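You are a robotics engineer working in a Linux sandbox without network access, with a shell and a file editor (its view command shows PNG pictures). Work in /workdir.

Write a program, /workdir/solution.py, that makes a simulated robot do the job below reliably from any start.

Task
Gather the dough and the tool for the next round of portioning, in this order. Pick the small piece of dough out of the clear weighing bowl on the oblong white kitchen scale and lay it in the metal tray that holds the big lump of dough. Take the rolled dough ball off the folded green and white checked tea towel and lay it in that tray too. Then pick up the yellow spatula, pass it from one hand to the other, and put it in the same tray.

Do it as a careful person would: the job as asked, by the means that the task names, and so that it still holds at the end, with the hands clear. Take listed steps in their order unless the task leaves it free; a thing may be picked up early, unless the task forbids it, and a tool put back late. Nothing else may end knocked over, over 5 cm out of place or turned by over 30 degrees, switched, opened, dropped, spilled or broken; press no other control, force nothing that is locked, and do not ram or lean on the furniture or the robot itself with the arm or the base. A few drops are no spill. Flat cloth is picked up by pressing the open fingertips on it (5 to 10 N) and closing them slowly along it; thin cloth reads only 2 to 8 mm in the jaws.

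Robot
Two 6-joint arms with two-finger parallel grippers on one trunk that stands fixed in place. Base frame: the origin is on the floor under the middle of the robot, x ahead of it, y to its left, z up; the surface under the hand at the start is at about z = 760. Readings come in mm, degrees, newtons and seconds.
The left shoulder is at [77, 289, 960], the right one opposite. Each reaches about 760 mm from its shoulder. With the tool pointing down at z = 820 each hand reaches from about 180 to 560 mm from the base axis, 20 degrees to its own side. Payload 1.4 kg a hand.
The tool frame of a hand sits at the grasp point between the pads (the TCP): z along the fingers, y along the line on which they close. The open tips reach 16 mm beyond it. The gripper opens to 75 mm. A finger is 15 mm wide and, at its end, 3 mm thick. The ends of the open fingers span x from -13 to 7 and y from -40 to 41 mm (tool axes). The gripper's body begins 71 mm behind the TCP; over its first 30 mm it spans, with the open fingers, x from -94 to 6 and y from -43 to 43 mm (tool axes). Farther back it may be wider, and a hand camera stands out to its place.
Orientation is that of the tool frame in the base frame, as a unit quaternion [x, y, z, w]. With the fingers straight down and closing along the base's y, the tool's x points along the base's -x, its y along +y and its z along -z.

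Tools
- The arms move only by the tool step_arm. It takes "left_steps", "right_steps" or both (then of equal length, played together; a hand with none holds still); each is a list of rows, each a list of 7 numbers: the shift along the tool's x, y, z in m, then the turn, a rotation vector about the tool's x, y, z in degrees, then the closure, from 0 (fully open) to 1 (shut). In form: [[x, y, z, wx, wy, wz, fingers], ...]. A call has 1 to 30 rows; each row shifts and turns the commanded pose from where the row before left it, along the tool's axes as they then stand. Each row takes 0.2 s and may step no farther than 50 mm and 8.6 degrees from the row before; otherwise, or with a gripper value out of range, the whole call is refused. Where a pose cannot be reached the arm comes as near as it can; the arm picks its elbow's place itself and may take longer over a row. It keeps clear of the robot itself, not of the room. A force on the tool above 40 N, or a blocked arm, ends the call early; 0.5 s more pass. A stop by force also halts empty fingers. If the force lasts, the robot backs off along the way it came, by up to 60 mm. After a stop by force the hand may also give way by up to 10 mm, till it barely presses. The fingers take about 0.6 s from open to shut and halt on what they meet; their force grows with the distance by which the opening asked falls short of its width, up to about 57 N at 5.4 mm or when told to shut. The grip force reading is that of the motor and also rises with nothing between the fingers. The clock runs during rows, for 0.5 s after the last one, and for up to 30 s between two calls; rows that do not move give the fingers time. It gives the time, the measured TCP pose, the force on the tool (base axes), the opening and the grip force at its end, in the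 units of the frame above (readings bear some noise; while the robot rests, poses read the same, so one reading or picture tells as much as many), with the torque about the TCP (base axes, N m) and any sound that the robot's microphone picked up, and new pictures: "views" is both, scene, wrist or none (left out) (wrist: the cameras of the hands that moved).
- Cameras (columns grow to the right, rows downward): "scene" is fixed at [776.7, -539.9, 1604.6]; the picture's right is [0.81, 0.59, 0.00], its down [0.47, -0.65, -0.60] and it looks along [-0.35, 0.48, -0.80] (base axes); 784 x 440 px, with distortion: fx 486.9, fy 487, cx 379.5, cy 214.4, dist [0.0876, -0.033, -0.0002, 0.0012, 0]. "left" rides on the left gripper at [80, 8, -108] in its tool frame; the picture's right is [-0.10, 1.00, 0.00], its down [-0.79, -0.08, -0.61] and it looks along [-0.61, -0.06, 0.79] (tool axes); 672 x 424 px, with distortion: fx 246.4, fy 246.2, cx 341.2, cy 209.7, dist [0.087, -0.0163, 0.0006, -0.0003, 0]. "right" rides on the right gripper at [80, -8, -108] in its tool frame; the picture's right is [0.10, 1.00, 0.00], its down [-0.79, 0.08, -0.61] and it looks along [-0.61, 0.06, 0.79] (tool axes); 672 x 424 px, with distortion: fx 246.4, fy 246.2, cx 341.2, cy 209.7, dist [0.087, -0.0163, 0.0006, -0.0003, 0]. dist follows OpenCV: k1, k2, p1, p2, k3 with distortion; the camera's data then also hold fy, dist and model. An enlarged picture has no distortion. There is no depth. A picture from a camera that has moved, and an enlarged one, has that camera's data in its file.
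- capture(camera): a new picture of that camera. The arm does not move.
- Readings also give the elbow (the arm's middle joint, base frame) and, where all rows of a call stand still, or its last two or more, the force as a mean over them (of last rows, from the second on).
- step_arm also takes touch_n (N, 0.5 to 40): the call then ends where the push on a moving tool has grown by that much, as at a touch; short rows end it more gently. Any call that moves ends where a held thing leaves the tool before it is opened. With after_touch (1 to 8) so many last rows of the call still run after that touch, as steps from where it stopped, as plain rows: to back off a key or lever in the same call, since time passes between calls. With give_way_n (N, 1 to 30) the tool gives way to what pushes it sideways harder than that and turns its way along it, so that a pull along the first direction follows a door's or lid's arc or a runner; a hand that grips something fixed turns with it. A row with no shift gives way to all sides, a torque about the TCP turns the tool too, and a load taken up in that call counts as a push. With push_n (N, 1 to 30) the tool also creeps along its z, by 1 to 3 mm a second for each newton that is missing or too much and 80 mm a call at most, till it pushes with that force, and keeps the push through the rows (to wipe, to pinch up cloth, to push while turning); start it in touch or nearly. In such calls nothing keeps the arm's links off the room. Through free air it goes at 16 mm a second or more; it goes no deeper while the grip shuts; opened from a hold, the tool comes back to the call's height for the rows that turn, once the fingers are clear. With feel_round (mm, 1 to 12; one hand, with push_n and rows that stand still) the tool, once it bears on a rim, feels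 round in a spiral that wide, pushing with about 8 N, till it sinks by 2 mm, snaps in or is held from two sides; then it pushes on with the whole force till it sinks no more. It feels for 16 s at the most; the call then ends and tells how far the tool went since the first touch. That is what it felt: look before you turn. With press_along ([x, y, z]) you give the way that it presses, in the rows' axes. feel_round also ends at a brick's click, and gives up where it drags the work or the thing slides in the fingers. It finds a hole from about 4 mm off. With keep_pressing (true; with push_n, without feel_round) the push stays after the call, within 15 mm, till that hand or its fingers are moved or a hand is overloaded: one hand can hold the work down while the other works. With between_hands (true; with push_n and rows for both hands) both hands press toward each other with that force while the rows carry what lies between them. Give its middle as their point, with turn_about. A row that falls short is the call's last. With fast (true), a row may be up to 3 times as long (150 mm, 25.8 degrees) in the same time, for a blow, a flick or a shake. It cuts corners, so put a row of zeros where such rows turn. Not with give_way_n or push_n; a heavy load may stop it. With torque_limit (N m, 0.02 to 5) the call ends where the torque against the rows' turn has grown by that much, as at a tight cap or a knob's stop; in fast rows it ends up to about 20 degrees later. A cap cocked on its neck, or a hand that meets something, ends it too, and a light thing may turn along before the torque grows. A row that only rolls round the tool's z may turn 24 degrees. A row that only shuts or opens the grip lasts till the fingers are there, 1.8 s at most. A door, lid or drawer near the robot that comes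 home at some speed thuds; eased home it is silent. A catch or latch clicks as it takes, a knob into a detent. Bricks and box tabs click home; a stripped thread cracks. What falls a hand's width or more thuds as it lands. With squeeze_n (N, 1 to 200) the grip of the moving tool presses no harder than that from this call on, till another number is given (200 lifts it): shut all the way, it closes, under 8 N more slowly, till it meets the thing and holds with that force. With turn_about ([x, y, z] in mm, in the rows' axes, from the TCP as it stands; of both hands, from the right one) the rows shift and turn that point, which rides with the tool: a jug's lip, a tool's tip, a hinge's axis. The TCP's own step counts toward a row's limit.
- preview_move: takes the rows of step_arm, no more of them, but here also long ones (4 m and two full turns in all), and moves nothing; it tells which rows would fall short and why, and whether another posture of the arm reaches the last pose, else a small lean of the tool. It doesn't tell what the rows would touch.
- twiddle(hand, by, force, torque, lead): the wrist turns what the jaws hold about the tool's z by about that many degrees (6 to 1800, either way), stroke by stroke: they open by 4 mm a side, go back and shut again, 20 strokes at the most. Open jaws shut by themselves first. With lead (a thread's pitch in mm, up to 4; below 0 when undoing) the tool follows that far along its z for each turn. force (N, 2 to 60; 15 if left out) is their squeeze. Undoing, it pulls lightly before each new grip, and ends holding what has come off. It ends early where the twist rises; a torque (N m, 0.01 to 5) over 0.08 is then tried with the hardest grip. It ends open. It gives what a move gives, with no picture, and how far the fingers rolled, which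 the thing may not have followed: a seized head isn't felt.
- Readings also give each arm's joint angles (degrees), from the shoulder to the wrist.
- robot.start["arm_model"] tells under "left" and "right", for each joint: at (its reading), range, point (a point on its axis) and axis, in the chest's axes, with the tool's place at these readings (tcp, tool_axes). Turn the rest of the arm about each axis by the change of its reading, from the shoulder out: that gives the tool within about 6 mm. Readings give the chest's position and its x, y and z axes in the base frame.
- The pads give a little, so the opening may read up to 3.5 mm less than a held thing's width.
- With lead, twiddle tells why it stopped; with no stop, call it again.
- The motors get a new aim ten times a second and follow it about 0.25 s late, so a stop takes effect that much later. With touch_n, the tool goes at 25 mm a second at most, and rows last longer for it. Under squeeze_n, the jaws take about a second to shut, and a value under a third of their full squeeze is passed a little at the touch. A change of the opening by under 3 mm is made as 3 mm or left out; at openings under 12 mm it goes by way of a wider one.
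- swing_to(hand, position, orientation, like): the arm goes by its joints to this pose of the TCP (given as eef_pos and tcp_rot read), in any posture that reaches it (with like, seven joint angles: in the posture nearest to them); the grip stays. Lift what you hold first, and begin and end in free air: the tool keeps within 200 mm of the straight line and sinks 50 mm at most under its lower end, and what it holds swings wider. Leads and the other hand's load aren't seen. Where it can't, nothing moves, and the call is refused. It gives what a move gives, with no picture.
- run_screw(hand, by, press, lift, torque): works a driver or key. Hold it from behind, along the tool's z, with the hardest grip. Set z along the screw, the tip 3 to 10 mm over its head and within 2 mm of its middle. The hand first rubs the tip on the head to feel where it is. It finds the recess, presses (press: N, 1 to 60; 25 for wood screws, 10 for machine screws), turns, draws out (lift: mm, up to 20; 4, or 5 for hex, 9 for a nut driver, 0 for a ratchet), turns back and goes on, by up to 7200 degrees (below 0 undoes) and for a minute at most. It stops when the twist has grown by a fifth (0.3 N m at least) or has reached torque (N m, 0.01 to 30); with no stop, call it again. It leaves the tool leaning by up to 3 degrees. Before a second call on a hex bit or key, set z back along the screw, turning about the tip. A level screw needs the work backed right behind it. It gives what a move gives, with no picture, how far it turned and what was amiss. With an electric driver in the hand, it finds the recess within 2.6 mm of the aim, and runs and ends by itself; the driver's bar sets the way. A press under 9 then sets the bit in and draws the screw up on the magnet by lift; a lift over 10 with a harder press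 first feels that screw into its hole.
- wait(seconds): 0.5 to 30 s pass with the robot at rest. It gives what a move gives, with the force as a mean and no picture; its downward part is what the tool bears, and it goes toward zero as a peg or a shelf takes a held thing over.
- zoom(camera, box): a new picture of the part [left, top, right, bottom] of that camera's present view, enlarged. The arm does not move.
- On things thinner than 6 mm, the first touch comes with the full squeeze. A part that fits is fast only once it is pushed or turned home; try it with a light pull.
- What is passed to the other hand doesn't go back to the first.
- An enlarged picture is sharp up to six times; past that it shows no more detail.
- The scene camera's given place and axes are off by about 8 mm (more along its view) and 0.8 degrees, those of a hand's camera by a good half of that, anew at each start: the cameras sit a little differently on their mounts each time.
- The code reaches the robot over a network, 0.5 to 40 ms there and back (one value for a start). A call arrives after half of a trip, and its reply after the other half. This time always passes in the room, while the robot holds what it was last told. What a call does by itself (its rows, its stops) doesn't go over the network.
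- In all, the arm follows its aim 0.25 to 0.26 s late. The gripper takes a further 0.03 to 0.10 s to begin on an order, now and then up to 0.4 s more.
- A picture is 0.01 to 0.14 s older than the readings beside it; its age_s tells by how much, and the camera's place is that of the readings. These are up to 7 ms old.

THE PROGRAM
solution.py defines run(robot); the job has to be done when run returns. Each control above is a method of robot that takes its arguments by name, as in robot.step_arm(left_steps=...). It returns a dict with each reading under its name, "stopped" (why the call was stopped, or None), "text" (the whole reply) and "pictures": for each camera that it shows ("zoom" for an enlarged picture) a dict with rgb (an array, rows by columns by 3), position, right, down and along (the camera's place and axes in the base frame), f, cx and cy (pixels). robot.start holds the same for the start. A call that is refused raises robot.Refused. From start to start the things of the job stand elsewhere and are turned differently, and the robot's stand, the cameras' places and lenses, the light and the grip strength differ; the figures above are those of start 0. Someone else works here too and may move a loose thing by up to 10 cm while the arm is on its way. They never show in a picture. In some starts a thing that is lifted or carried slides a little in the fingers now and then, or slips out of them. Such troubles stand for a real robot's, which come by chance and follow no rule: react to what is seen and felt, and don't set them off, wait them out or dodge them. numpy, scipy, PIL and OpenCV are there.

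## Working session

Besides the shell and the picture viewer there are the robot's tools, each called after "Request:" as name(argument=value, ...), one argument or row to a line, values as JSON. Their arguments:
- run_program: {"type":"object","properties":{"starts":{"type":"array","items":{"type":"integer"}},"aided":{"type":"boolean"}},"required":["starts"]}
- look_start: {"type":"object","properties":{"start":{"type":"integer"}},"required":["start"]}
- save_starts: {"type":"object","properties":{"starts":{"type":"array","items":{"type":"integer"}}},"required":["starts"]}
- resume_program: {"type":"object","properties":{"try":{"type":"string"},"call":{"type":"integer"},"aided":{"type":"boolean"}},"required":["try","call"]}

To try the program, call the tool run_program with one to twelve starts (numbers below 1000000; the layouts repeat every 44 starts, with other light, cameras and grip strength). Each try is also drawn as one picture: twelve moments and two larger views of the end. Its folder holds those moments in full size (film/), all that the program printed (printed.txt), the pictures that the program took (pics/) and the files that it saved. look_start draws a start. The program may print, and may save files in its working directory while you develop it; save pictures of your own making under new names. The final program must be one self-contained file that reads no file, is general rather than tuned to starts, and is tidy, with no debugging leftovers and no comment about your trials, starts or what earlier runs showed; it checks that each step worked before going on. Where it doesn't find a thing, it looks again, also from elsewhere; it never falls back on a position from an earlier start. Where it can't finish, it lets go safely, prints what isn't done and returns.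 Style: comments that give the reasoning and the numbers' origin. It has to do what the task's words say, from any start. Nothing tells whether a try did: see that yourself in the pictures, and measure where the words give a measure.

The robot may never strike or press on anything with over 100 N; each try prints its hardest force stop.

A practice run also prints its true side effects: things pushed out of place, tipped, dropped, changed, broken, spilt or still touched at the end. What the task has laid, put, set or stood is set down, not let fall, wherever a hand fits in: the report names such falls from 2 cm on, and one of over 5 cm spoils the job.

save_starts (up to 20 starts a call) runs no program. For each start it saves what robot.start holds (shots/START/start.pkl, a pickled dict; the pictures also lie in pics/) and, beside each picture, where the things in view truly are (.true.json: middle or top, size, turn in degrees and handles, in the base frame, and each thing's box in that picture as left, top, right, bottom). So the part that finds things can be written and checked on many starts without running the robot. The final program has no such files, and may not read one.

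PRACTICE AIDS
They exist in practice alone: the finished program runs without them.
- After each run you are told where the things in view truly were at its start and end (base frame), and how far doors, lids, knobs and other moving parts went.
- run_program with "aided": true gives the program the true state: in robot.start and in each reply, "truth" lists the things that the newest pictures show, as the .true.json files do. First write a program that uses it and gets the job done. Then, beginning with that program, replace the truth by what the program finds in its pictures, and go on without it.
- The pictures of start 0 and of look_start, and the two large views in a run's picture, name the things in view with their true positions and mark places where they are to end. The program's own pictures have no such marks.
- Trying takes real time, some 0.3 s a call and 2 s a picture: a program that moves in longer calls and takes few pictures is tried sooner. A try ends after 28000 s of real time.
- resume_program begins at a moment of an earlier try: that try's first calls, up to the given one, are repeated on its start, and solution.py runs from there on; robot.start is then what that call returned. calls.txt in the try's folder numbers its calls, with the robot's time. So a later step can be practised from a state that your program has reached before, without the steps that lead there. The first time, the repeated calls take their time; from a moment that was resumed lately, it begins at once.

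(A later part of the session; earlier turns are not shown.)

```bash
cd /workdir; ls; wc -l src/*.py; ls runs | tail -20; cat src/a_base.py src/b_view.py
```

```text
dev
pics
runs
shots
solution.py
src
src_bak1
start0
  181 src/a_base.py
  149 src/b_view.py
  224 src/c_calib.py
  165 src/d_find.py
  108 src/e_eyes.py
  302 src/f_move.py
  249 src/g_plan.py
  189 src/h_bench.py
  467 src/i_job.py
 2034 total
011_start0
011_start3
012_start0
013_start13
013_start16
013_start2
013_start4
013_start5
013_start7
014_start0
015_start0
016_start0
017_start4
017_start5
017_start7
018_start16
019_start17
019_start4
019_start5
019_start7
"""Gather the dough and the spatula in the work tray.

Lengths are in mm and angles in degrees, in the base frame unless said otherwise. A pose is a
pair (position, rotation matrix); where noted, both may be stacks of many poses.
"""
import itertools

import cv2
import numpy as np
from scipy import ndimage
from scipy.linalg import block_diag
from scipy.optimize import least_squares
from scipy.spatial.distance import cdist
from scipy.spatial.transform import Rotation

TABLE = 760.0
TRAY_FLOOR, TOWEL, SCALE, BOWL_FLOOR = TABLE + 2, TABLE + 14, TABLE + 31, TABLE + 42
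DOUGH_MIDDLE = 11.5                    # a ball's or a piece's middle above what it lies on
SIDE = {"left": 1.0, "right": -1.0}
OTHER = {"left": "right", "right": "left"}
X, Y, Z = np.eye(3)
DOWN = np.diag([-1.0, 1.0, -1.0])


class Trouble(Exception):
    """A step did not work out; the message says how."""


# ---------------------------------------------------------------- geometry

def turn(axis, degrees):
    """Rotation matrix about an axis; a stack of them for an array of angles."""
    return Rotation.from_rotvec(np.multiply.outer(degrees, axis), degrees=True).as_matrix()


def inverse(rot):
    return np.swapaxes(rot, -1, -2)


def rotated(rot, vector):
    return np.einsum("...ij,...j->...i", rot, vector)


def placed(pose, points):
    """Points given in the frame of a pose (or of each of a stack), in the base frame."""
    return pose[0][..., None, :] + points @ inverse(pose[1])


def chained(a, b):
    """The pose b, given in the frame of a, in the base frame."""
    return a[0] + rotated(a[1], b[0]), a[1] @ b[1]


def undone(pose):
    return -rotated(inverse(pose[1]), pose[0]), inverse(pose[1])


def unit(v):
    return v / np.linalg.norm(v, axis=-1, keepdims=True)


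def combinations(*values):
    """One flat array for each argument, together running through all combinations."""
    return [a.ravel() for a in np.meshgrid(*values, indexing="ij")]


def sin(degrees):
    return np.sin(np.radians(degrees))


def cos(degrees):
    return np.cos(np.radians(degrees))


def atan2(y, x):
    return np.degrees(np.arctan2(y, x))


CIRCLE = turn(Z, np.arange(0.0, 360, 10)) @ X


# ---------------------------------------------------------------- the arm's kinematics
# The lengths and ranges are those of robot.start["arm_model"]. The six joints are counted
# alike for both arms: azimuth, shoulder, elbow, and the wrist's pitch, yaw and roll.

UPPER_ARM, FOREARM, WRIST_LINK = 264.0, 252.24, 74.0
STRAIGHT = 13.76                       # the elbow's reading with the arm stretched out
TCP_FROM_WRIST = np.array([44.0, 0.0, 166.3])
# Some degrees inside the ranges. The elbow stays 13 degrees bent, which costs 3 mm of reach:
# any straighter, and the few mm by which the command leads the tool are out of reach.
LOWEST = np.array([-140.0, -80.0, STRAIGHT + 13, -84.0, -82.0, -113.0])
HIGHEST = np.array([140.0, 110.0, 165.0, 84.0, 82.0, 113.0])


def arm_base(hand):
    return np.array([60.0, 300.0 * SIDE[hand], 960.0])


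def joints_read(reply, hand):
    q = np.delete(reply[hand + "_joint angles"], 2)
    return (q - [0, 0, 0, 0, 90, 0]) * [-SIDE[hand], 1, 1, 1, SIDE[hand], SIDE[hand]]


def forward_kinematics(hand, q):
    azimuth, shoulder, elbow, bend, yaw, roll = np.moveaxis(q, -1, 0)
    forearm, pitch = shoulder + elbow - STRAIGHT, shoulder + elbow + bend - 180
    out = 20 + UPPER_ARM * sin(shoulder) + FOREARM * sin(forearm) - WRIST_LINK * sin(pitch)
    up = UPPER_ARM * cos(shoulder) + FOREARM * cos(forearm) - WRIST_LINK * cos(pitch)
    wrist = arm_base(hand) + np.stack([out * cos(azimuth), out * sin(azimuth), up], -1)
    rot = turn(Z, azimuth) @ turn(Y, pitch) @ turn(X, yaw) @ turn(Z, roll) @ DOWN
    return wrist + rot @ TCP_FROM_WRIST, rot


def inverse_kinematics(hand, pose):
    """Elbow-up joints for a pose or a stack; beyond reach the elbow comes out straight."""
    x, y, z = np.moveaxis(pose[0] - pose[1] @ TCP_FROM_WRIST - arm_base(hand), -1, 0)
    azimuth = atan2(y, x)
    rot = turn(Z, -azimuth) @ pose[1] @ DOWN
    pitch = atan2(rot[..., 0, 2], rot[..., 2, 2])
    yaw = atan2(-rot[..., 1, 2], np.hypot(rot[..., 1, 0], rot[..., 1, 1]))
    roll = atan2(rot[..., 1, 0], rot[..., 1, 1])
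    out, up = np.hypot(x, y) - 20 + WRIST_LINK * sin(pitch), z + WRIST_LINK * cos(pitch)
    cosine = (out ** 2 + up ** 2 - UPPER_ARM ** 2 - FOREARM ** 2) / (2 * UPPER_ARM * FOREARM)
    knee = np.degrees(np.arccos(np.clip(cosine, -1, 1)))
    shoulder = atan2(out, up) - atan2(FOREARM * sin(knee), UPPER_ARM + FOREARM * cos(knee))
    elbow = knee + STRAIGHT
    return np.stack([azimuth, shoulder, elbow, pitch - shoulder - elbow + 180, yaw, roll], -1)


def spare_travel(q):
    """How far the joint nearest to its limit still is from it; below 0 is out of range."""
    return np.minimum(q - LOWEST, HIGHEST - q).min(-1)


def gravity_torques(q):
    """N m on shoulder, elbow and wrist pitch, for links of 1.3 and 0.9 kg and a 1.5 kg hand."""
    wrist = -1.55 * sin(q[..., 1] + q[..., 2] + q[..., 3] - 180)
    elbow = wrist + 4.85 * sin(q[..., 1] + q[..., 2] - STRAIGHT)
    none = 0 * wrist
    return np.stack([none, elbow + 7.9 * sin(q[..., 1]), elbow, wrist, none, none], -1)


def pointing(hand, place, tilt=0.0, lean=0.0, roll=0.0):
    """Fingers down at a place, then tilted away from the arm's base, leant aside and rolled."""
    x, y, _ = np.moveaxis(place - arm_base(hand), -1, 0)
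    return turn(Z, atan2(y, x)) @ turn(Y, -tilt) @ turn(X, lean) @ turn(Z, roll) @ DOWN


# ---------------------------------------------------------------- the hand's shape
# In the tool frame, from the description of the gripper and from pictures of it.

OPEN = 75.0
TIP = 16.0


def block(x, y, z, step=9):
    """Points at most a step apart on the faces of a box, given by its three spans."""
    axes = [np.linspace(a, b, int(np.ceil((b - a) / step)) + 1) for a, b in (x, y, z)]
    points = np.column_stack(combinations(*axes))
    return points[(points[:, :, None] == np.array([x, y, z])).any((1, 2))]


def finger(opening, sign):
    """A finger is a wedge: its edge on the camera's side is straight, the other slants."""
    slices = []
    for z in (TIP, 12, *range(7, -69, -6)):
        back = np.interp(z, [-52, -37, TIP], [-92, -50, -4])
        thickness = np.interp(z, [-55, -10, TIP], [25, 7, 2.6])
        slices.append(block((back, 6.5), (opening / 2, opening / 2 + thickness), (z, z)))
    return np.vstack(slices) * [1, sign, 1]


PALM = block((-94, 6), (-43, 43), (-88, -64))
MOTOR = block((-73, -15), (-29, 29), (-180, -88))
STALK = block((-15, 80), (-13, 13), (-124, -114))
CAMERA = [87, 0, -117.5] + block((-11, 11), (-20, 20), (-9, 9)) @ turn(Y, 37.5)


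def hand_parts(opening):
    return [finger(opening, 1), finger(opening, -1), PALM, MOTOR, STALK, CAMERA]


# ---------------------------------------------------------------- pictures

def white_of(rgb):
    """The camera's colour cast, from the bright, nearly grey pixels of table, floor and trays."""
    pixels = rgb.reshape(-1, 3).astype(np.float32)
    high, low = pixels.max(1), pixels.min(1)
    grey = pixels[(high > 80) & (high < 245) & (high - low < 0.22 * high)]
    return np.median(grey / grey.mean(1, keepdims=True), 0) if len(grey) else np.ones(3, "f")


def camera_pose(picture):
    axes = np.column_stack([picture["right"], picture["down"], picture["along"]])
    return np.array(picture["position"], float), Rotation.from_matrix(axes).as_matrix()


class View:
    """A picture sorted by colour, with its camera's name and pose and the arm's joints."""

    def __init__(self, camera, joints, picture, white):
        self.camera, self.joints, self.pose = camera, joints, camera_pose(picture)
        self.spots, self.paired = [], {}       # what may be a landmark, and which one it is
        self.f = picture["f"]
        self.lens = np.array([[self.f, 0, picture["cx"]],
                              [0, picture.get("fy") or self.f, picture["cy"]], [0, 0, 1]])
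        self.distortion = np.array(picture.get("dist", np.zeros(5)), float)
        rgb = cv2.GaussianBlur(picture["rgb"] / (255 * white), (0, 0), 0.7).astype(np.float32)
        self.grey = rgb.mean(2)
        self.hue, self.saturation, value = cv2.split(cv2.cvtColor(rgb, cv2.COLOR_RGB2HSV))
        # After white balance dough has a hue of 42-50, the spatula 56-62, the towel's checks
        # 120-135, and wood under 35. Dough has a saturation of 0.45 and its reflections half
        # of that. The others vary with glare, so they end where they lose a share of their own.
        lit = value > 0.13
        warmth = self.warmth = self.saturation * (lit & (self.hue > 35) & (self.hue < 70))
        lemon = cv2.GaussianBlur(warmth ** 2 * (self.hue - 53.5), (0, 0), 2) > 0
        self.dough = ndimage.binary_opening(~lemon & (warmth > 0.27), np.ones((3, 3)))
        self.yellow = lemon & (warmth > np.maximum(0.25, 0.55 * ndimage.maximum_filter(warmth, 7)))
        green = self.saturation * (lit & (abs(self.hue - 125) < 22))
        self.green = green > np.maximum(0.2, 0.7 * ndimage.maximum_filter(green, 15))
        self.hidden = np.ones_like(lit)        # the picture's border and what the hands cover
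        self.hidden[2:-2, 2:-2] = False
        self.veiled = np.zeros_like(lit)       # where the bowl's wall may be in the way

    def rays(self, pixels):
        """Unit rays in the camera's frame through pixels (column, row)."""
        flat = cv2.undistortPoints(np.reshape(pixels, (-1, 1, 2)).astype(float),
                                   self.lens, self.distortion)[:, 0]
        return unit(np.column_stack([flat, np.ones(len(flat))]))

    def on_level(self, rays, z):
        """Where rays meet the level z. Those that never do end far away."""
        rays = rays @ self.pose[1].T
        return self.pose[0] + rays * ((z - self.pose[0][2]) / np.minimum(rays[..., 2:], -0.01))

    def pixels(self, points):
        """Where points show. Those behind the camera come out far off the picture."""
        local = (points - self.pose[0]) @ self.pose[1]
        flat = local[..., :2] / np.maximum(local[..., 2:], 0.3 * abs(local[..., :2]).sum(
            -1, keepdims=True) + 1e-6)
        r2 = np.minimum((flat ** 2).sum(-1, keepdims=True), 3.0)
        flat = flat * (1 + self.distortion[0] * r2 + self.distortion[1] * r2 ** 2)
        return flat * self.lens.diagonal()[:2] + self.lens[:2, 2]

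    def sample(self, image, points, outside=0.0):
        """An image's values where points show."""
        columns, rows = np.moveaxis(self.pixels(points), -1, 0)
        return ndimage.map_coordinates(image.astype(np.float32), [rows, columns], order=1,
                                       cval=outside)

    def shows(self, points):
        return self.sample(self.hidden, points, outside=1.0) < 0.5

    def cover(self, mask, points):
        """Mark what a convex body covers."""
        points = points[(points - self.pose[0]) @ self.pose[1][:, 2] > 10]
        if len(points):
            hull = cv2.convexHull(self.pixels(points).astype("i"))
            cv2.fillConvexPoly(mask.view(np.uint8), hull, 1)
            cv2.polylines(mask.view(np.uint8), [hull], True, 1, thickness=3)

    def unveil(self, points):
        """Look for dough among points of the bowl, whose wall pales it and whose rim cuts it."""
        self.cover(self.veiled, points)
        pale = self.warmth > np.maximum(0.085, 0.5 * ndimage.maximum_filter(self.warmth, 5))
        pale = ndimage.binary_opening(pale & self.veiled & ~self.yellow, np.ones((3, 3)))
        self.dough = self.dough & ~self.veiled | ndimage.binary_closing(pale, np.ones((3, 3)), 6)


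class Spot:
    """Something seen in a picture: its kind and the ray through its middle."""

    def __init__(self, kind, view, ray):
        self.kind, self.view, self.ray = kind, view, ray
        self.radius, self.slimness, self.whole = 1.0, 1.0, True

    def at(self, level):
        return self.view.on_level(self.ray, level)

    def size(self, level):
        """The radius in mm that it has if it lies at that level."""
        return self.radius * np.linalg.norm(self.at(level) - self.view.pose[0])

    def miss(self, points):
        """By how much its ray misses points."""
        origin, rot = self.view.pose
        return np.linalg.norm(np.cross(points - origin, rot @ self.ray), axis=-1)


class Blob(Spot):
    """A patch of one colour, with its radius as an angle and its shape."""

    def __init__(self, kind, view, where, cutting):
        rays = view.rays(np.column_stack(where[::-1]))
        weight = rays[:, 2] ** 3                 # a pixel's solid angle, times f squared
        super().__init__(kind, view, unit(weight @ rays))
        self.radius = np.sqrt(weight.sum() / np.pi) / view.f
        off = rays - np.outer(rays @ self.ray, self.ray)
        spread, axes = np.linalg.eigh((off.T * weight) @ off / weight.sum())
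        short, long = 2 * np.sqrt(spread[1:] + 1e-9)     # the half axes of an ellipse like it
        self.slimness, self.focus = long / short, axes[:, 2] * np.sqrt(long ** 2 - short ** 2)
        self.whole = self.radius ** 2 > 0.92 * short * long and not cutting[where].any()

    def spheroid(self, level):
        """Its shape as a spheroid that lies level: the short radius and the way to a focus."""
        near, far = self.view.on_level(self.ray + np.outer([-0.1, 0.1], self.focus), level)
        return self.size(level) / np.sqrt(self.slimness), 5 * (far - near)


def patches(mask, least):
    labels, _ = ndimage.label(mask)
    found = ndimage.value_indices(labels, ignore_value=0).values()
    return [where for where in found if len(where[0]) >= least]


def dough_blobs(view):
    """The patches of dough; the packets' yellows are redder, paler or stronger."""
    return [Blob("dough", view, where, view.hidden)
            for where in patches(ndimage.binary_fill_holes(view.dough), 30)
            if view.veiled[where].all() or 41 < np.median(view.hue[where]) < 51
            and 0.3 < np.median(view.saturation[where]) < 0.58]


def towel_checks(view):
    """The towel's dark squares, about 20 mm wide."""
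    cutting = view.hidden | ndimage.binary_dilation(view.dough | view.yellow, iterations=3)
    blobs = [Blob("check", view, where, cutting)
             for where in patches(ndimage.binary_opening(view.green), 20)]
    return [b for b in blobs if b.slimness < 2.2 and 6 < b.size(TOWEL) < 15]
```

```bash
cd /workdir; cat src/c_calib.py src/d_find.py
```

```text
# ---------------------------------------------------------------- calibration
# A hand lies some degrees and up to 20 mm from where it is read, and the cameras sit askew.
# A Kalman filter estimates these errors together with the places of landmarks (bits of dough,
# the towel's checks, the spatula's ends): every picture that shows some of them improves both.

GATE = 14.0                            # 99.9 % of the chi-square distribution in two dimensions

# Standard deviations. A camera's turn (3) and shift (3) on its mount come first in both.
SCENE_ERRORS = np.array([0.55] * 3 + [4.5, 4.5, 9.0])
ARM_ERRORS = np.array([0.35] * 3 + [3.0, 3.0, 7.0]
                      + [1.0, 1.0, 1.0, 3.5, 3.5, 3.5]      # joint offsets
                      + [0.0, 0.05, 0.2, 0.2, 0.0, 0.0]     # give, degrees per N m
                      + [0.5, 0.5, 0.0, 10.0, 6.0, 6.0])    # turn and shift of the arm's base
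MOUNT, OFFSETS, GIVE, BASE = slice(0, 6), slice(6, 12), slice(12, 18), slice(18, 24)
USUAL_GIVE = np.array([0.0, 0.04, 0.6, 0.25, 0.0, 0.0])
PLAY = np.array([0.13] * 3 + [0.5] * 3)        # how far the gears let a hand stray at one reading
# What the model leaves out, as a drift for each 100 degrees that the joints travel.
DRIFT = np.r_[np.zeros(6), [0.05] * 3, [0.2] * 3, np.zeros(9), [0.7] * 3]


def small_pose(errors):
    return errors[3:], Rotation.from_rotvec(errors[:3], degrees=True).as_matrix()


def bearings(rays):
    """Two numbers for a ray that stay close to angles in radians all over a wide picture."""
    return 2 * rays[..., :2] / (1 + rays[..., 2:])


def bearings_of(points, camera):
    return bearings(unit((points - camera[0]) @ camera[1]))


def pair_up(expected, cov, seen, allowed):
    """The likeliest pairing of expected bearings (n, 2; covariance cov) with seen ones (m, 2).

    The balls lie in a grid, so the nearest is often the wrong one. Each plausible first pair is
    therefore tried; it narrows down the others, which are then added, the best first.
    """
    n = len(expected)

    def gains(mean, cov, free):
        blocks = cov.reshape(n, 2, n, 2)[range(n), :, range(n)]
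        off = seen[None] - mean[:, None]
        chi2 = np.einsum("nmi,nij,nmj->nm", off, np.linalg.inv(blocks + 1e-12 * np.eye(2)), off)
        # The log odds against a stray blob, of which there may be 30 to the steradian.
        odds = -0.5 * (chi2 + np.linalg.slogdet(blocks)[1][:, None]) - np.log(2 * np.pi * 30)
        return np.where(free & (chi2 < GATE), odds, -np.inf)

    first = gains(expected, cov, allowed)
    pairings, tried = [], set()
    for pair in map(tuple, np.argwhere(first > -np.inf)):
        if pair in tried:
            continue
        mean, left, free, odds, score, pairs = expected, cov, allowed.copy(), first, 0.0, []
        while not pairs or odds[pair] > 0:
            mark, blob = pair
            rows = slice(2 * mark, 2 * mark + 2)
            gain = left[:, rows] @ np.linalg.inv(left[rows, rows])
            mean = mean + (gain @ (seen[blob] - mean[mark])).reshape(n, 2)
            left = left - gain @ left[rows]
            free[mark], free[:, blob] = False, False
            score += odds[pair]
            pairs.append(pair)
            odds = gains(mean, left, free)
            pair = np.unravel_index(odds.argmax(), odds.shape)
        tried.update(pairs)
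        pairings.append((score, pairs))
    best, pairs = max(pairings, default=(0.0, []))
    rival = max((score for score, others in pairings
                 if len(set(others) & set(pairs)) < len(others) / 2), default=0.0)
    return pairs if best > max(rival, 0.0) + 3 else []


def slopes(function, x):
    """The derivatives of a function's result by each entry of x, along a new last axis."""
    value = function(x)
    return np.stack([function(x + step) - value for step in 1e-3 * np.eye(len(x))], -1) / 1e-3


class Calibration:
    PARTS = {"scene": slice(0, 6), "left": slice(6, 30), "right": slice(30, 54)}
    MARKS = 54                         # where the landmarks' places begin in the state

    def __init__(self, start):
        self.state = np.zeros(self.MARKS)
        self.cov = np.diag(np.r_[SCENE_ERRORS, ARM_ERRORS, ARM_ERRORS] ** 2)
        self.last_joints = {hand: joints_read(start, hand) for hand in SIDE}
        self.mount = {name: camera_pose(picture) for name, picture in start["pictures"].items()}
        for hand, q in self.last_joints.items():
            self.mount[hand] = chained(undone(forward_kinematics(hand, q)), self.mount[hand])
        self.kinds, self.sizes, self.blurs = [], [], []      # one entry for each landmark

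    @property
    def marks(self):
        return self.state[self.MARKS:].reshape(-1, 3)

    def errors(self, name):
        return self.state[self.PARTS[name]]

    def doubt(self, hand):
        """How uncertain the wrist's offsets still are, in degrees."""
        return np.sqrt(self.cov.diagonal()[self.PARTS[hand]][OFFSETS][3:].max())

    @staticmethod
    def base_error(hand, errors):
        shift, rot = small_pose(errors[BASE])
        return shift + arm_base(hand) - rot @ arm_base(hand), rot

    @staticmethod
    def joint_error(q, errors):
        return errors[OFFSETS] + (USUAL_GIVE + errors[GIVE]) * gravity_torques(q)

    def true_pose(self, hand, q, errors=None):
        """Where the hand really is when its joints read q."""
        errors = self.errors(hand) if errors is None else errors
        return chained(self.base_error(hand, errors),
                       forward_kinematics(hand, q + self.joint_error(q, errors)))

    def joints_for(self, hand, pose):
        """What the joints read when the hand is really at a pose (or at each of a stack)."""
        errors = self.errors(hand)
        true = inverse_kinematics(hand, chained(undone(self.base_error(hand, errors)), pose))
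        return true - self.joint_error(true - self.joint_error(true, errors), errors)

    def mounted(self, name, errors=None):
        """A camera's pose on its hand, or the scene camera's in the room."""
        errors = self.errors(name) if errors is None else errors
        return chained(self.mount[name], small_pose(errors[MOUNT]))

    def camera(self, view, errors=None):
        if view.camera == "scene":
            return self.mounted("scene", errors)
        return chained(self.true_pose(view.camera, view.joints, errors),
                       self.mounted(view.camera, errors))

    def add_mark(self, spot, level, level_error):
        """Make a landmark of a spot whose level is known; sight() then has to pin it down."""
        self.state = np.r_[self.state, spot.at(level)]
        self.cov = np.pad(self.cov, (0, 3))
        self.cov[-3:, -3:] = np.diag([50.0, 50.0, level_error]) ** 2
        self.kinds.append(spot.kind)
        self.sizes.append(spot.size(level))
        # The middle of a ball shows alike from all sides, that of other things within 1 mm.
        self.blurs.append(0.4 if spot.kind == "dough" and spot.slimness < 1.15 else 1.0)
        return len(self.kinds) - 1

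    def forget(self, mark):
        self.kinds[mark] = None

    def plausible(self, jacobian, noise, surprise):
        cov = jacobian @ self.cov @ jacobian.T + noise
        return surprise @ np.linalg.solve(cov, surprise) < GATE * len(surprise) / 2

    def corrected(self, jacobian, noise, surprise):
        """The Kalman step: the new state and covariance."""
        cov = jacobian @ self.cov @ jacobian.T + noise
        gain = np.linalg.solve(cov, jacobian @ self.cov).T
        return self.state + gain @ surprise, self.cov - gain @ cov @ gain.T

    def expect(self, view, state):
        """The landmarks' bearings, linearised at a state: values, Jacobian and noise."""
        part, marks = self.PARTS[view.camera], state[self.MARKS:].reshape(-1, 3)
        camera, n = self.camera(view, state[part]), len(marks)
        by_errors = slopes(lambda e: bearings_of(marks, self.camera(view, e)).ravel(), state[part])
        by_places = slopes(lambda shift: bearings_of(marks + shift, camera), np.zeros(3))
        jacobian = np.zeros((2 * n, len(state)))
        jacobian[:, part], jacobian[:, self.MARKS:] = by_errors, block_diag(*by_places)
        play = by_errors[:, MOUNT] * PLAY * (view.camera != "scene")
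        blur = np.hypot(self.blurs / np.linalg.norm(marks - camera[0], axis=1), 0.4 / view.f)
        expected = bearings_of(marks, camera) + (jacobian @ (self.state - state)).reshape(n, 2)
        return expected, jacobian, play @ play.T + np.diag(np.repeat(blur, 2) ** 2)

    def sight(self, view, given=None):
        """Take in a view's spots, paired with landmarks as given or else as is likeliest."""
        spots = list(given.values()) if given else [s for s in view.spots if s.whole]
        if not spots or not self.kinds:
            return
        if view.camera != "scene":
            part = np.arange(self.MARKS)[self.PARTS[view.camera]]
            travel = np.linalg.norm(view.joints - self.last_joints[view.camera])
            self.cov[part, part] += DRIFT ** 2 * travel / 100
            self.last_joints[view.camera] = view.joints
        view.pose = self.camera(view)
        away = self.marks - view.pose[0]
        sizes = np.outer(np.linalg.norm(away, axis=1), [s.radius for s in spots])
        allowed = np.array([[s.kind == kind and (kind != "dough" or 0.8 < size / own < 1.25)
                             for s, size in zip(spots, row)]
                            for kind, own, row in zip(self.kinds, self.sizes, sizes)])
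        allowed &= (unit(away) @ view.pose[1][:, 2] > 0.3)[:, None]
        seen, state = bearings(np.array([s.ray for s in spots])), self.state
        unsure = view.camera != "scene" and self.doubt(view.camera) > 2.5
        for _ in range(3 if unsure else 2):    # a hand's first picture may be 8 degrees off
            expected, jacobian, noise = self.expect(view, state)
            pairs = [(mark, i) for i, mark in enumerate(given)] if given else pair_up(
                expected, jacobian @ self.cov @ jacobian.T + noise, seen, allowed)
            # Until a hand's errors are known, balls and checks have to be five to be told
            # apart. The spatula's ends can't be mistaken, so they count three each.
            proof = sum(1 if spots[i].kind in ("dough", "check") else 3 for _, i in pairs)
            if proof < (5 if unsure and not given else 1):
                return
            marks, which = np.array(pairs).T
            rows = (2 * marks[:, None] + [0, 1]).ravel()
            step = jacobian[rows], noise[np.ix_(rows, rows)], (seen[which] - expected[marks]).ravel()
            if given and not self.plausible(*step):
                return
            state, cov = self.corrected(*step)
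        self.state, self.cov = state, cov
        view.paired.update({mark: spots[i] for mark, i in pairs})
        view.pose = self.camera(view)

    def sight_own(self, hand, point, ray):
        """Take in the ray on which a hand's camera sees a point of that same hand."""
        def expected(errors):
            return bearings_of(point, self.mounted(hand, errors))

        jacobian = np.zeros((2, len(self.state)))
        jacobian[:, self.PARTS[hand]] = slopes(expected, self.errors(hand))
        noise = np.eye(2) * 0.003 ** 2         # three quarters of a pixel
        surprise = bearings(ray) - expected(self.errors(hand))
        if self.plausible(jacobian, noise, surprise):
            self.state, self.cov = self.corrected(jacobian, noise, surprise)


# ---------------------------------------------------------------- the things and their shapes
# Sizes are measured from top-down pictures. A thing that lies level has a "lie": x, y and yaw.

def level_pose(lie, z):
    return np.array([lie[0], lie[1], z]), turn(Z, lie[2])


def own_plane(lie, points):
    """The x and y of points in a level thing's own frame."""
    return ((points[..., :2] - lie[:2]) @ turn(Z, lie[2])[:2, :2]).T


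# The spatula's frame: the origin in the middle of its length, x toward the ring, z up.
SPATULA_LEVEL = TABLE + 3.5            # the handle is 7 thick and 11.6 wide
SPATULA_ENDS = np.array([[-91.5, 0, -2.0], [77.5, 0, 0]])     # blade's tip, ring's middle
SPATULA = np.vstack([block((-91, -17), (-20, 20), (-3.5, 0)), block((-17, 65), (-6, 6), (-3.5, 3.5)),
                     block((65, 91), (-12, 12), (-3.5, 3.5))])


def off_spatula(origin, rays):
    """By how much rays from one origin (all in the spatula's frame) miss it; below 0 they hit."""
    def crossing(z):
        return (origin + rays * (z - origin[2]) / rays[:, 2:]).T[:2]

    def off_box(x, y, start, end, half_width, corner):
        x, y = abs(x - (start + end) / 2) - (end - start) / 2 + corner, abs(y) - half_width + corner
        return np.hypot(x.clip(0), y.clip(0)) + np.maximum(x, y).clip(None, 0) - corner

    misses = []
    for face in (-1, 1):
        x, y = crossing(-2 + 1.3 * face)
        misses.append(off_box(x, y, -91.5, -16.5, 20, np.where(x < -55, 15, 5)))
        misses.append(off_box(*crossing(3.5 * face), -41, 66, 5.8, 0))
        x, y = crossing(1.5 * face)
        misses.append(abs(np.hypot(x - 77.5, y) - 10.4) - 3.1)
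    return np.min(misses, 0)


def yellow_outline(view, keep):
    """Rays through the edge of the yellow patches, where keep(rays) holds and nothing cuts them."""
    edge = view.yellow & ~ndimage.binary_erosion(view.yellow)
    rows, columns = np.nonzero(edge & ~ndimage.binary_dilation(view.hidden, iterations=2))
    if not len(rows):
        return np.zeros((0, 3))
    rays = view.rays(np.column_stack([columns, rows]))
    rays = rays[keep(rays)]
    return rays[::len(rays) // 400 + 1]


def fit_spatula(outlines, guess, play):
    """Fit the spatula to outlines [(view, rays)], near a guess and within play (3 turns, 3 shifts).

    Returns the pose and the share of the outline that it explains.
    """
    def misses(x):
        pose = chained(guess, small_pose(x[:6] * play))
        out = []
        for view, rays in outlines:
            origin, rot = chained(undone(pose), view.pose)
            pixel = np.linalg.norm(origin) / view.f
            out.append(off_spatula(origin, rays @ rot.T) / pixel + 0.7 + 0.25 * x[6])
        return np.concatenate(out)

    def weighed(x, width):
        # The edges of things in front of it fall inside the outline, so big misses count little.
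        # Neighbouring pixels err alike, so each counts as a third.
        miss = misses(x)
        return np.r_[np.sign(miss) * width * np.sqrt(np.log1p((miss / width) ** 2)) / 3, x]

    x = np.zeros(7)                    # the last is by how much blur has fattened the patch
    for width in (6.0, 1.0):
        x = least_squares(weighed, x, args=(width,), max_nfev=25, ftol=1e-4).x
    return chained(guess, small_pose(x[:6] * play)), np.mean(abs(misses(x)) < 2)


def find_spatula(view, level=SPATULA_LEVEL, play=(1, 1, 20, 30, 30, 3)):
    """The pose of the spatula, lying about level, or None."""
    labels, _ = ndimage.label(ndimage.binary_dilation(view.yellow, iterations=2))
    found = ndimage.value_indices(labels * view.yellow, ignore_value=0).values()
    for rows, columns in sorted(found, key=lambda patch: -len(patch[0]))[:2]:
        points = view.on_level(view.rays(np.column_stack([columns, rows])), level)
        middle = points.mean(0)
        axis = np.linalg.svd(points - middle, full_matrices=False)[2][0]
        along = (points - middle) @ axis
        rays = yellow_outline(view, lambda r: np.linalg.norm(
            view.on_level(r, level) - middle, axis=1) < 170)
        if len(rays) < 50 or not 70 < np.ptp(along) < 260:
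            continue
        # Either end may be the blade, and either may be hidden.
        fits = [fit_spatula([(view, rays)], (middle + axis * (end - 91 * np.sign(end)),
                                             turn(Z, atan2(axis[1], axis[0]) + flip)), np.array(play))
                for flip in (0, 180)
                for end in (along.min(), along.max())[:1 if np.ptp(along) > 170 else 2]]
        pose, share = max(fits, key=lambda fit: fit[1])
        if share > 0.75:
            return pose
    return None


class Rim:
    """The outline of a tray's or bowl's rim: a superellipse of some power at some level."""

    def __init__(self, half_length, half_width, power, level):
        self.half, self.power, self.level = np.array([half_length, half_width]), power, level
        angles = np.arange(0, 360, 2.5)
        points = np.array([cos(angles), sin(angles)])
        self.points = (points / self.share(*points)).T
        dx, dy = (np.roll(self.points, 1, 0) - np.roll(self.points, -1, 0)).T
        self.normals = atan2(dx, -dy)
        self.period = 90 if half_length == half_width else 180

    def share(self, x, y):
        """How far out points of its own plane lie: 0 in the middle, 1 at the rim."""
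        return (abs(x / self.half[0]) ** self.power
                + abs(y / self.half[1]) ** self.power) ** (1 / self.power)

    def edges(self, views, around, reach):
        """A top-down map (1 mm) of the edges at the rim's level: e ** (2i * their direction)."""
        x, y = np.meshgrid(*[np.arange(-reach, reach + 1.0)] * 2, indexing="ij")
        points = np.stack([x + around[0], y + around[1], 0 * x + self.level], -1)
        total, count = 0, 0
        for view in views:
            image = np.log(view.sample(view.grey, points) + 0.1)
            gx, gy = (ndimage.gaussian_filter(image, 1.0, order=o) for o in ((1, 0), (0, 1)))
            edge = ndimage.gaussian_filter((gx + 1j * gy) ** 2, 1.3)
            # Faint edges count nearly as much as strong ones; 1 % of brightness per mm is half.
            shown = ndimage.binary_erosion(view.shows(points), iterations=3)
            total, count = total + shown * edge / (abs(edge) + 0.01 ** 2), count + shown
        return total / np.maximum(count, 1)

    def fit(self, views, inside, reach):
        """The lie, within reach of a point, at which most of the rim shows, and how much (0 to 1)."""
        span = int(reach + np.linalg.norm(self.points, axis=1).max()) + 15
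        edges = self.edges(views, inside, span)

        def best(image, shifts, yaws):
            scores = []
            for yaw in yaws:
                points = self.points @ turn(Z, yaw)[:2, :2].T
                x, y = np.rint(shifts.T[:, :, None] + points.T[:, None] + span).astype(int)
                agreement = (image[x, y] * np.exp(-2j * np.radians(self.normals + yaw))).real
                scores.append((agreement * abs(agreement) ** 2).mean(1))
            scores = np.array(scores)
            return [(scores[i, j], shifts[j], yaws[i]) for i, j in enumerate(scores.argmax(1))]

        def square(half, step):
            return np.column_stack(combinations(*[np.arange(-half, half + 0.1, step)] * 2))

        rough = best(ndimage.gaussian_filter(edges, 1.5), square(reach, 4), range(0, self.period, 3))
        fine = [fit for _, shift, yaw in sorted(rough, key=lambda fit: -fit[0])[:6]
                for fit in best(edges, shift + square(4, 1), yaw + np.arange(-1.5, 2, 0.5))]
        score, shift, yaw = max(fine, key=lambda fit: fit[0])
        return np.r_[inside[:2] + shift, yaw], score

    def follow(self, views, lie, reach):
        """Fit it near a lie. Of the yaws that look alike, this gives the nearest."""
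        found, score = self.fit(views, lie, reach)
        found[2] -= self.period * round((found[2] - lie[2]) / self.period)
        return found, score


TRAY = Rim(144.0, 144.0, 30, TABLE + 27)
BOWL = Rim(124.0, 90.5, 2.8, TABLE + 104)
```

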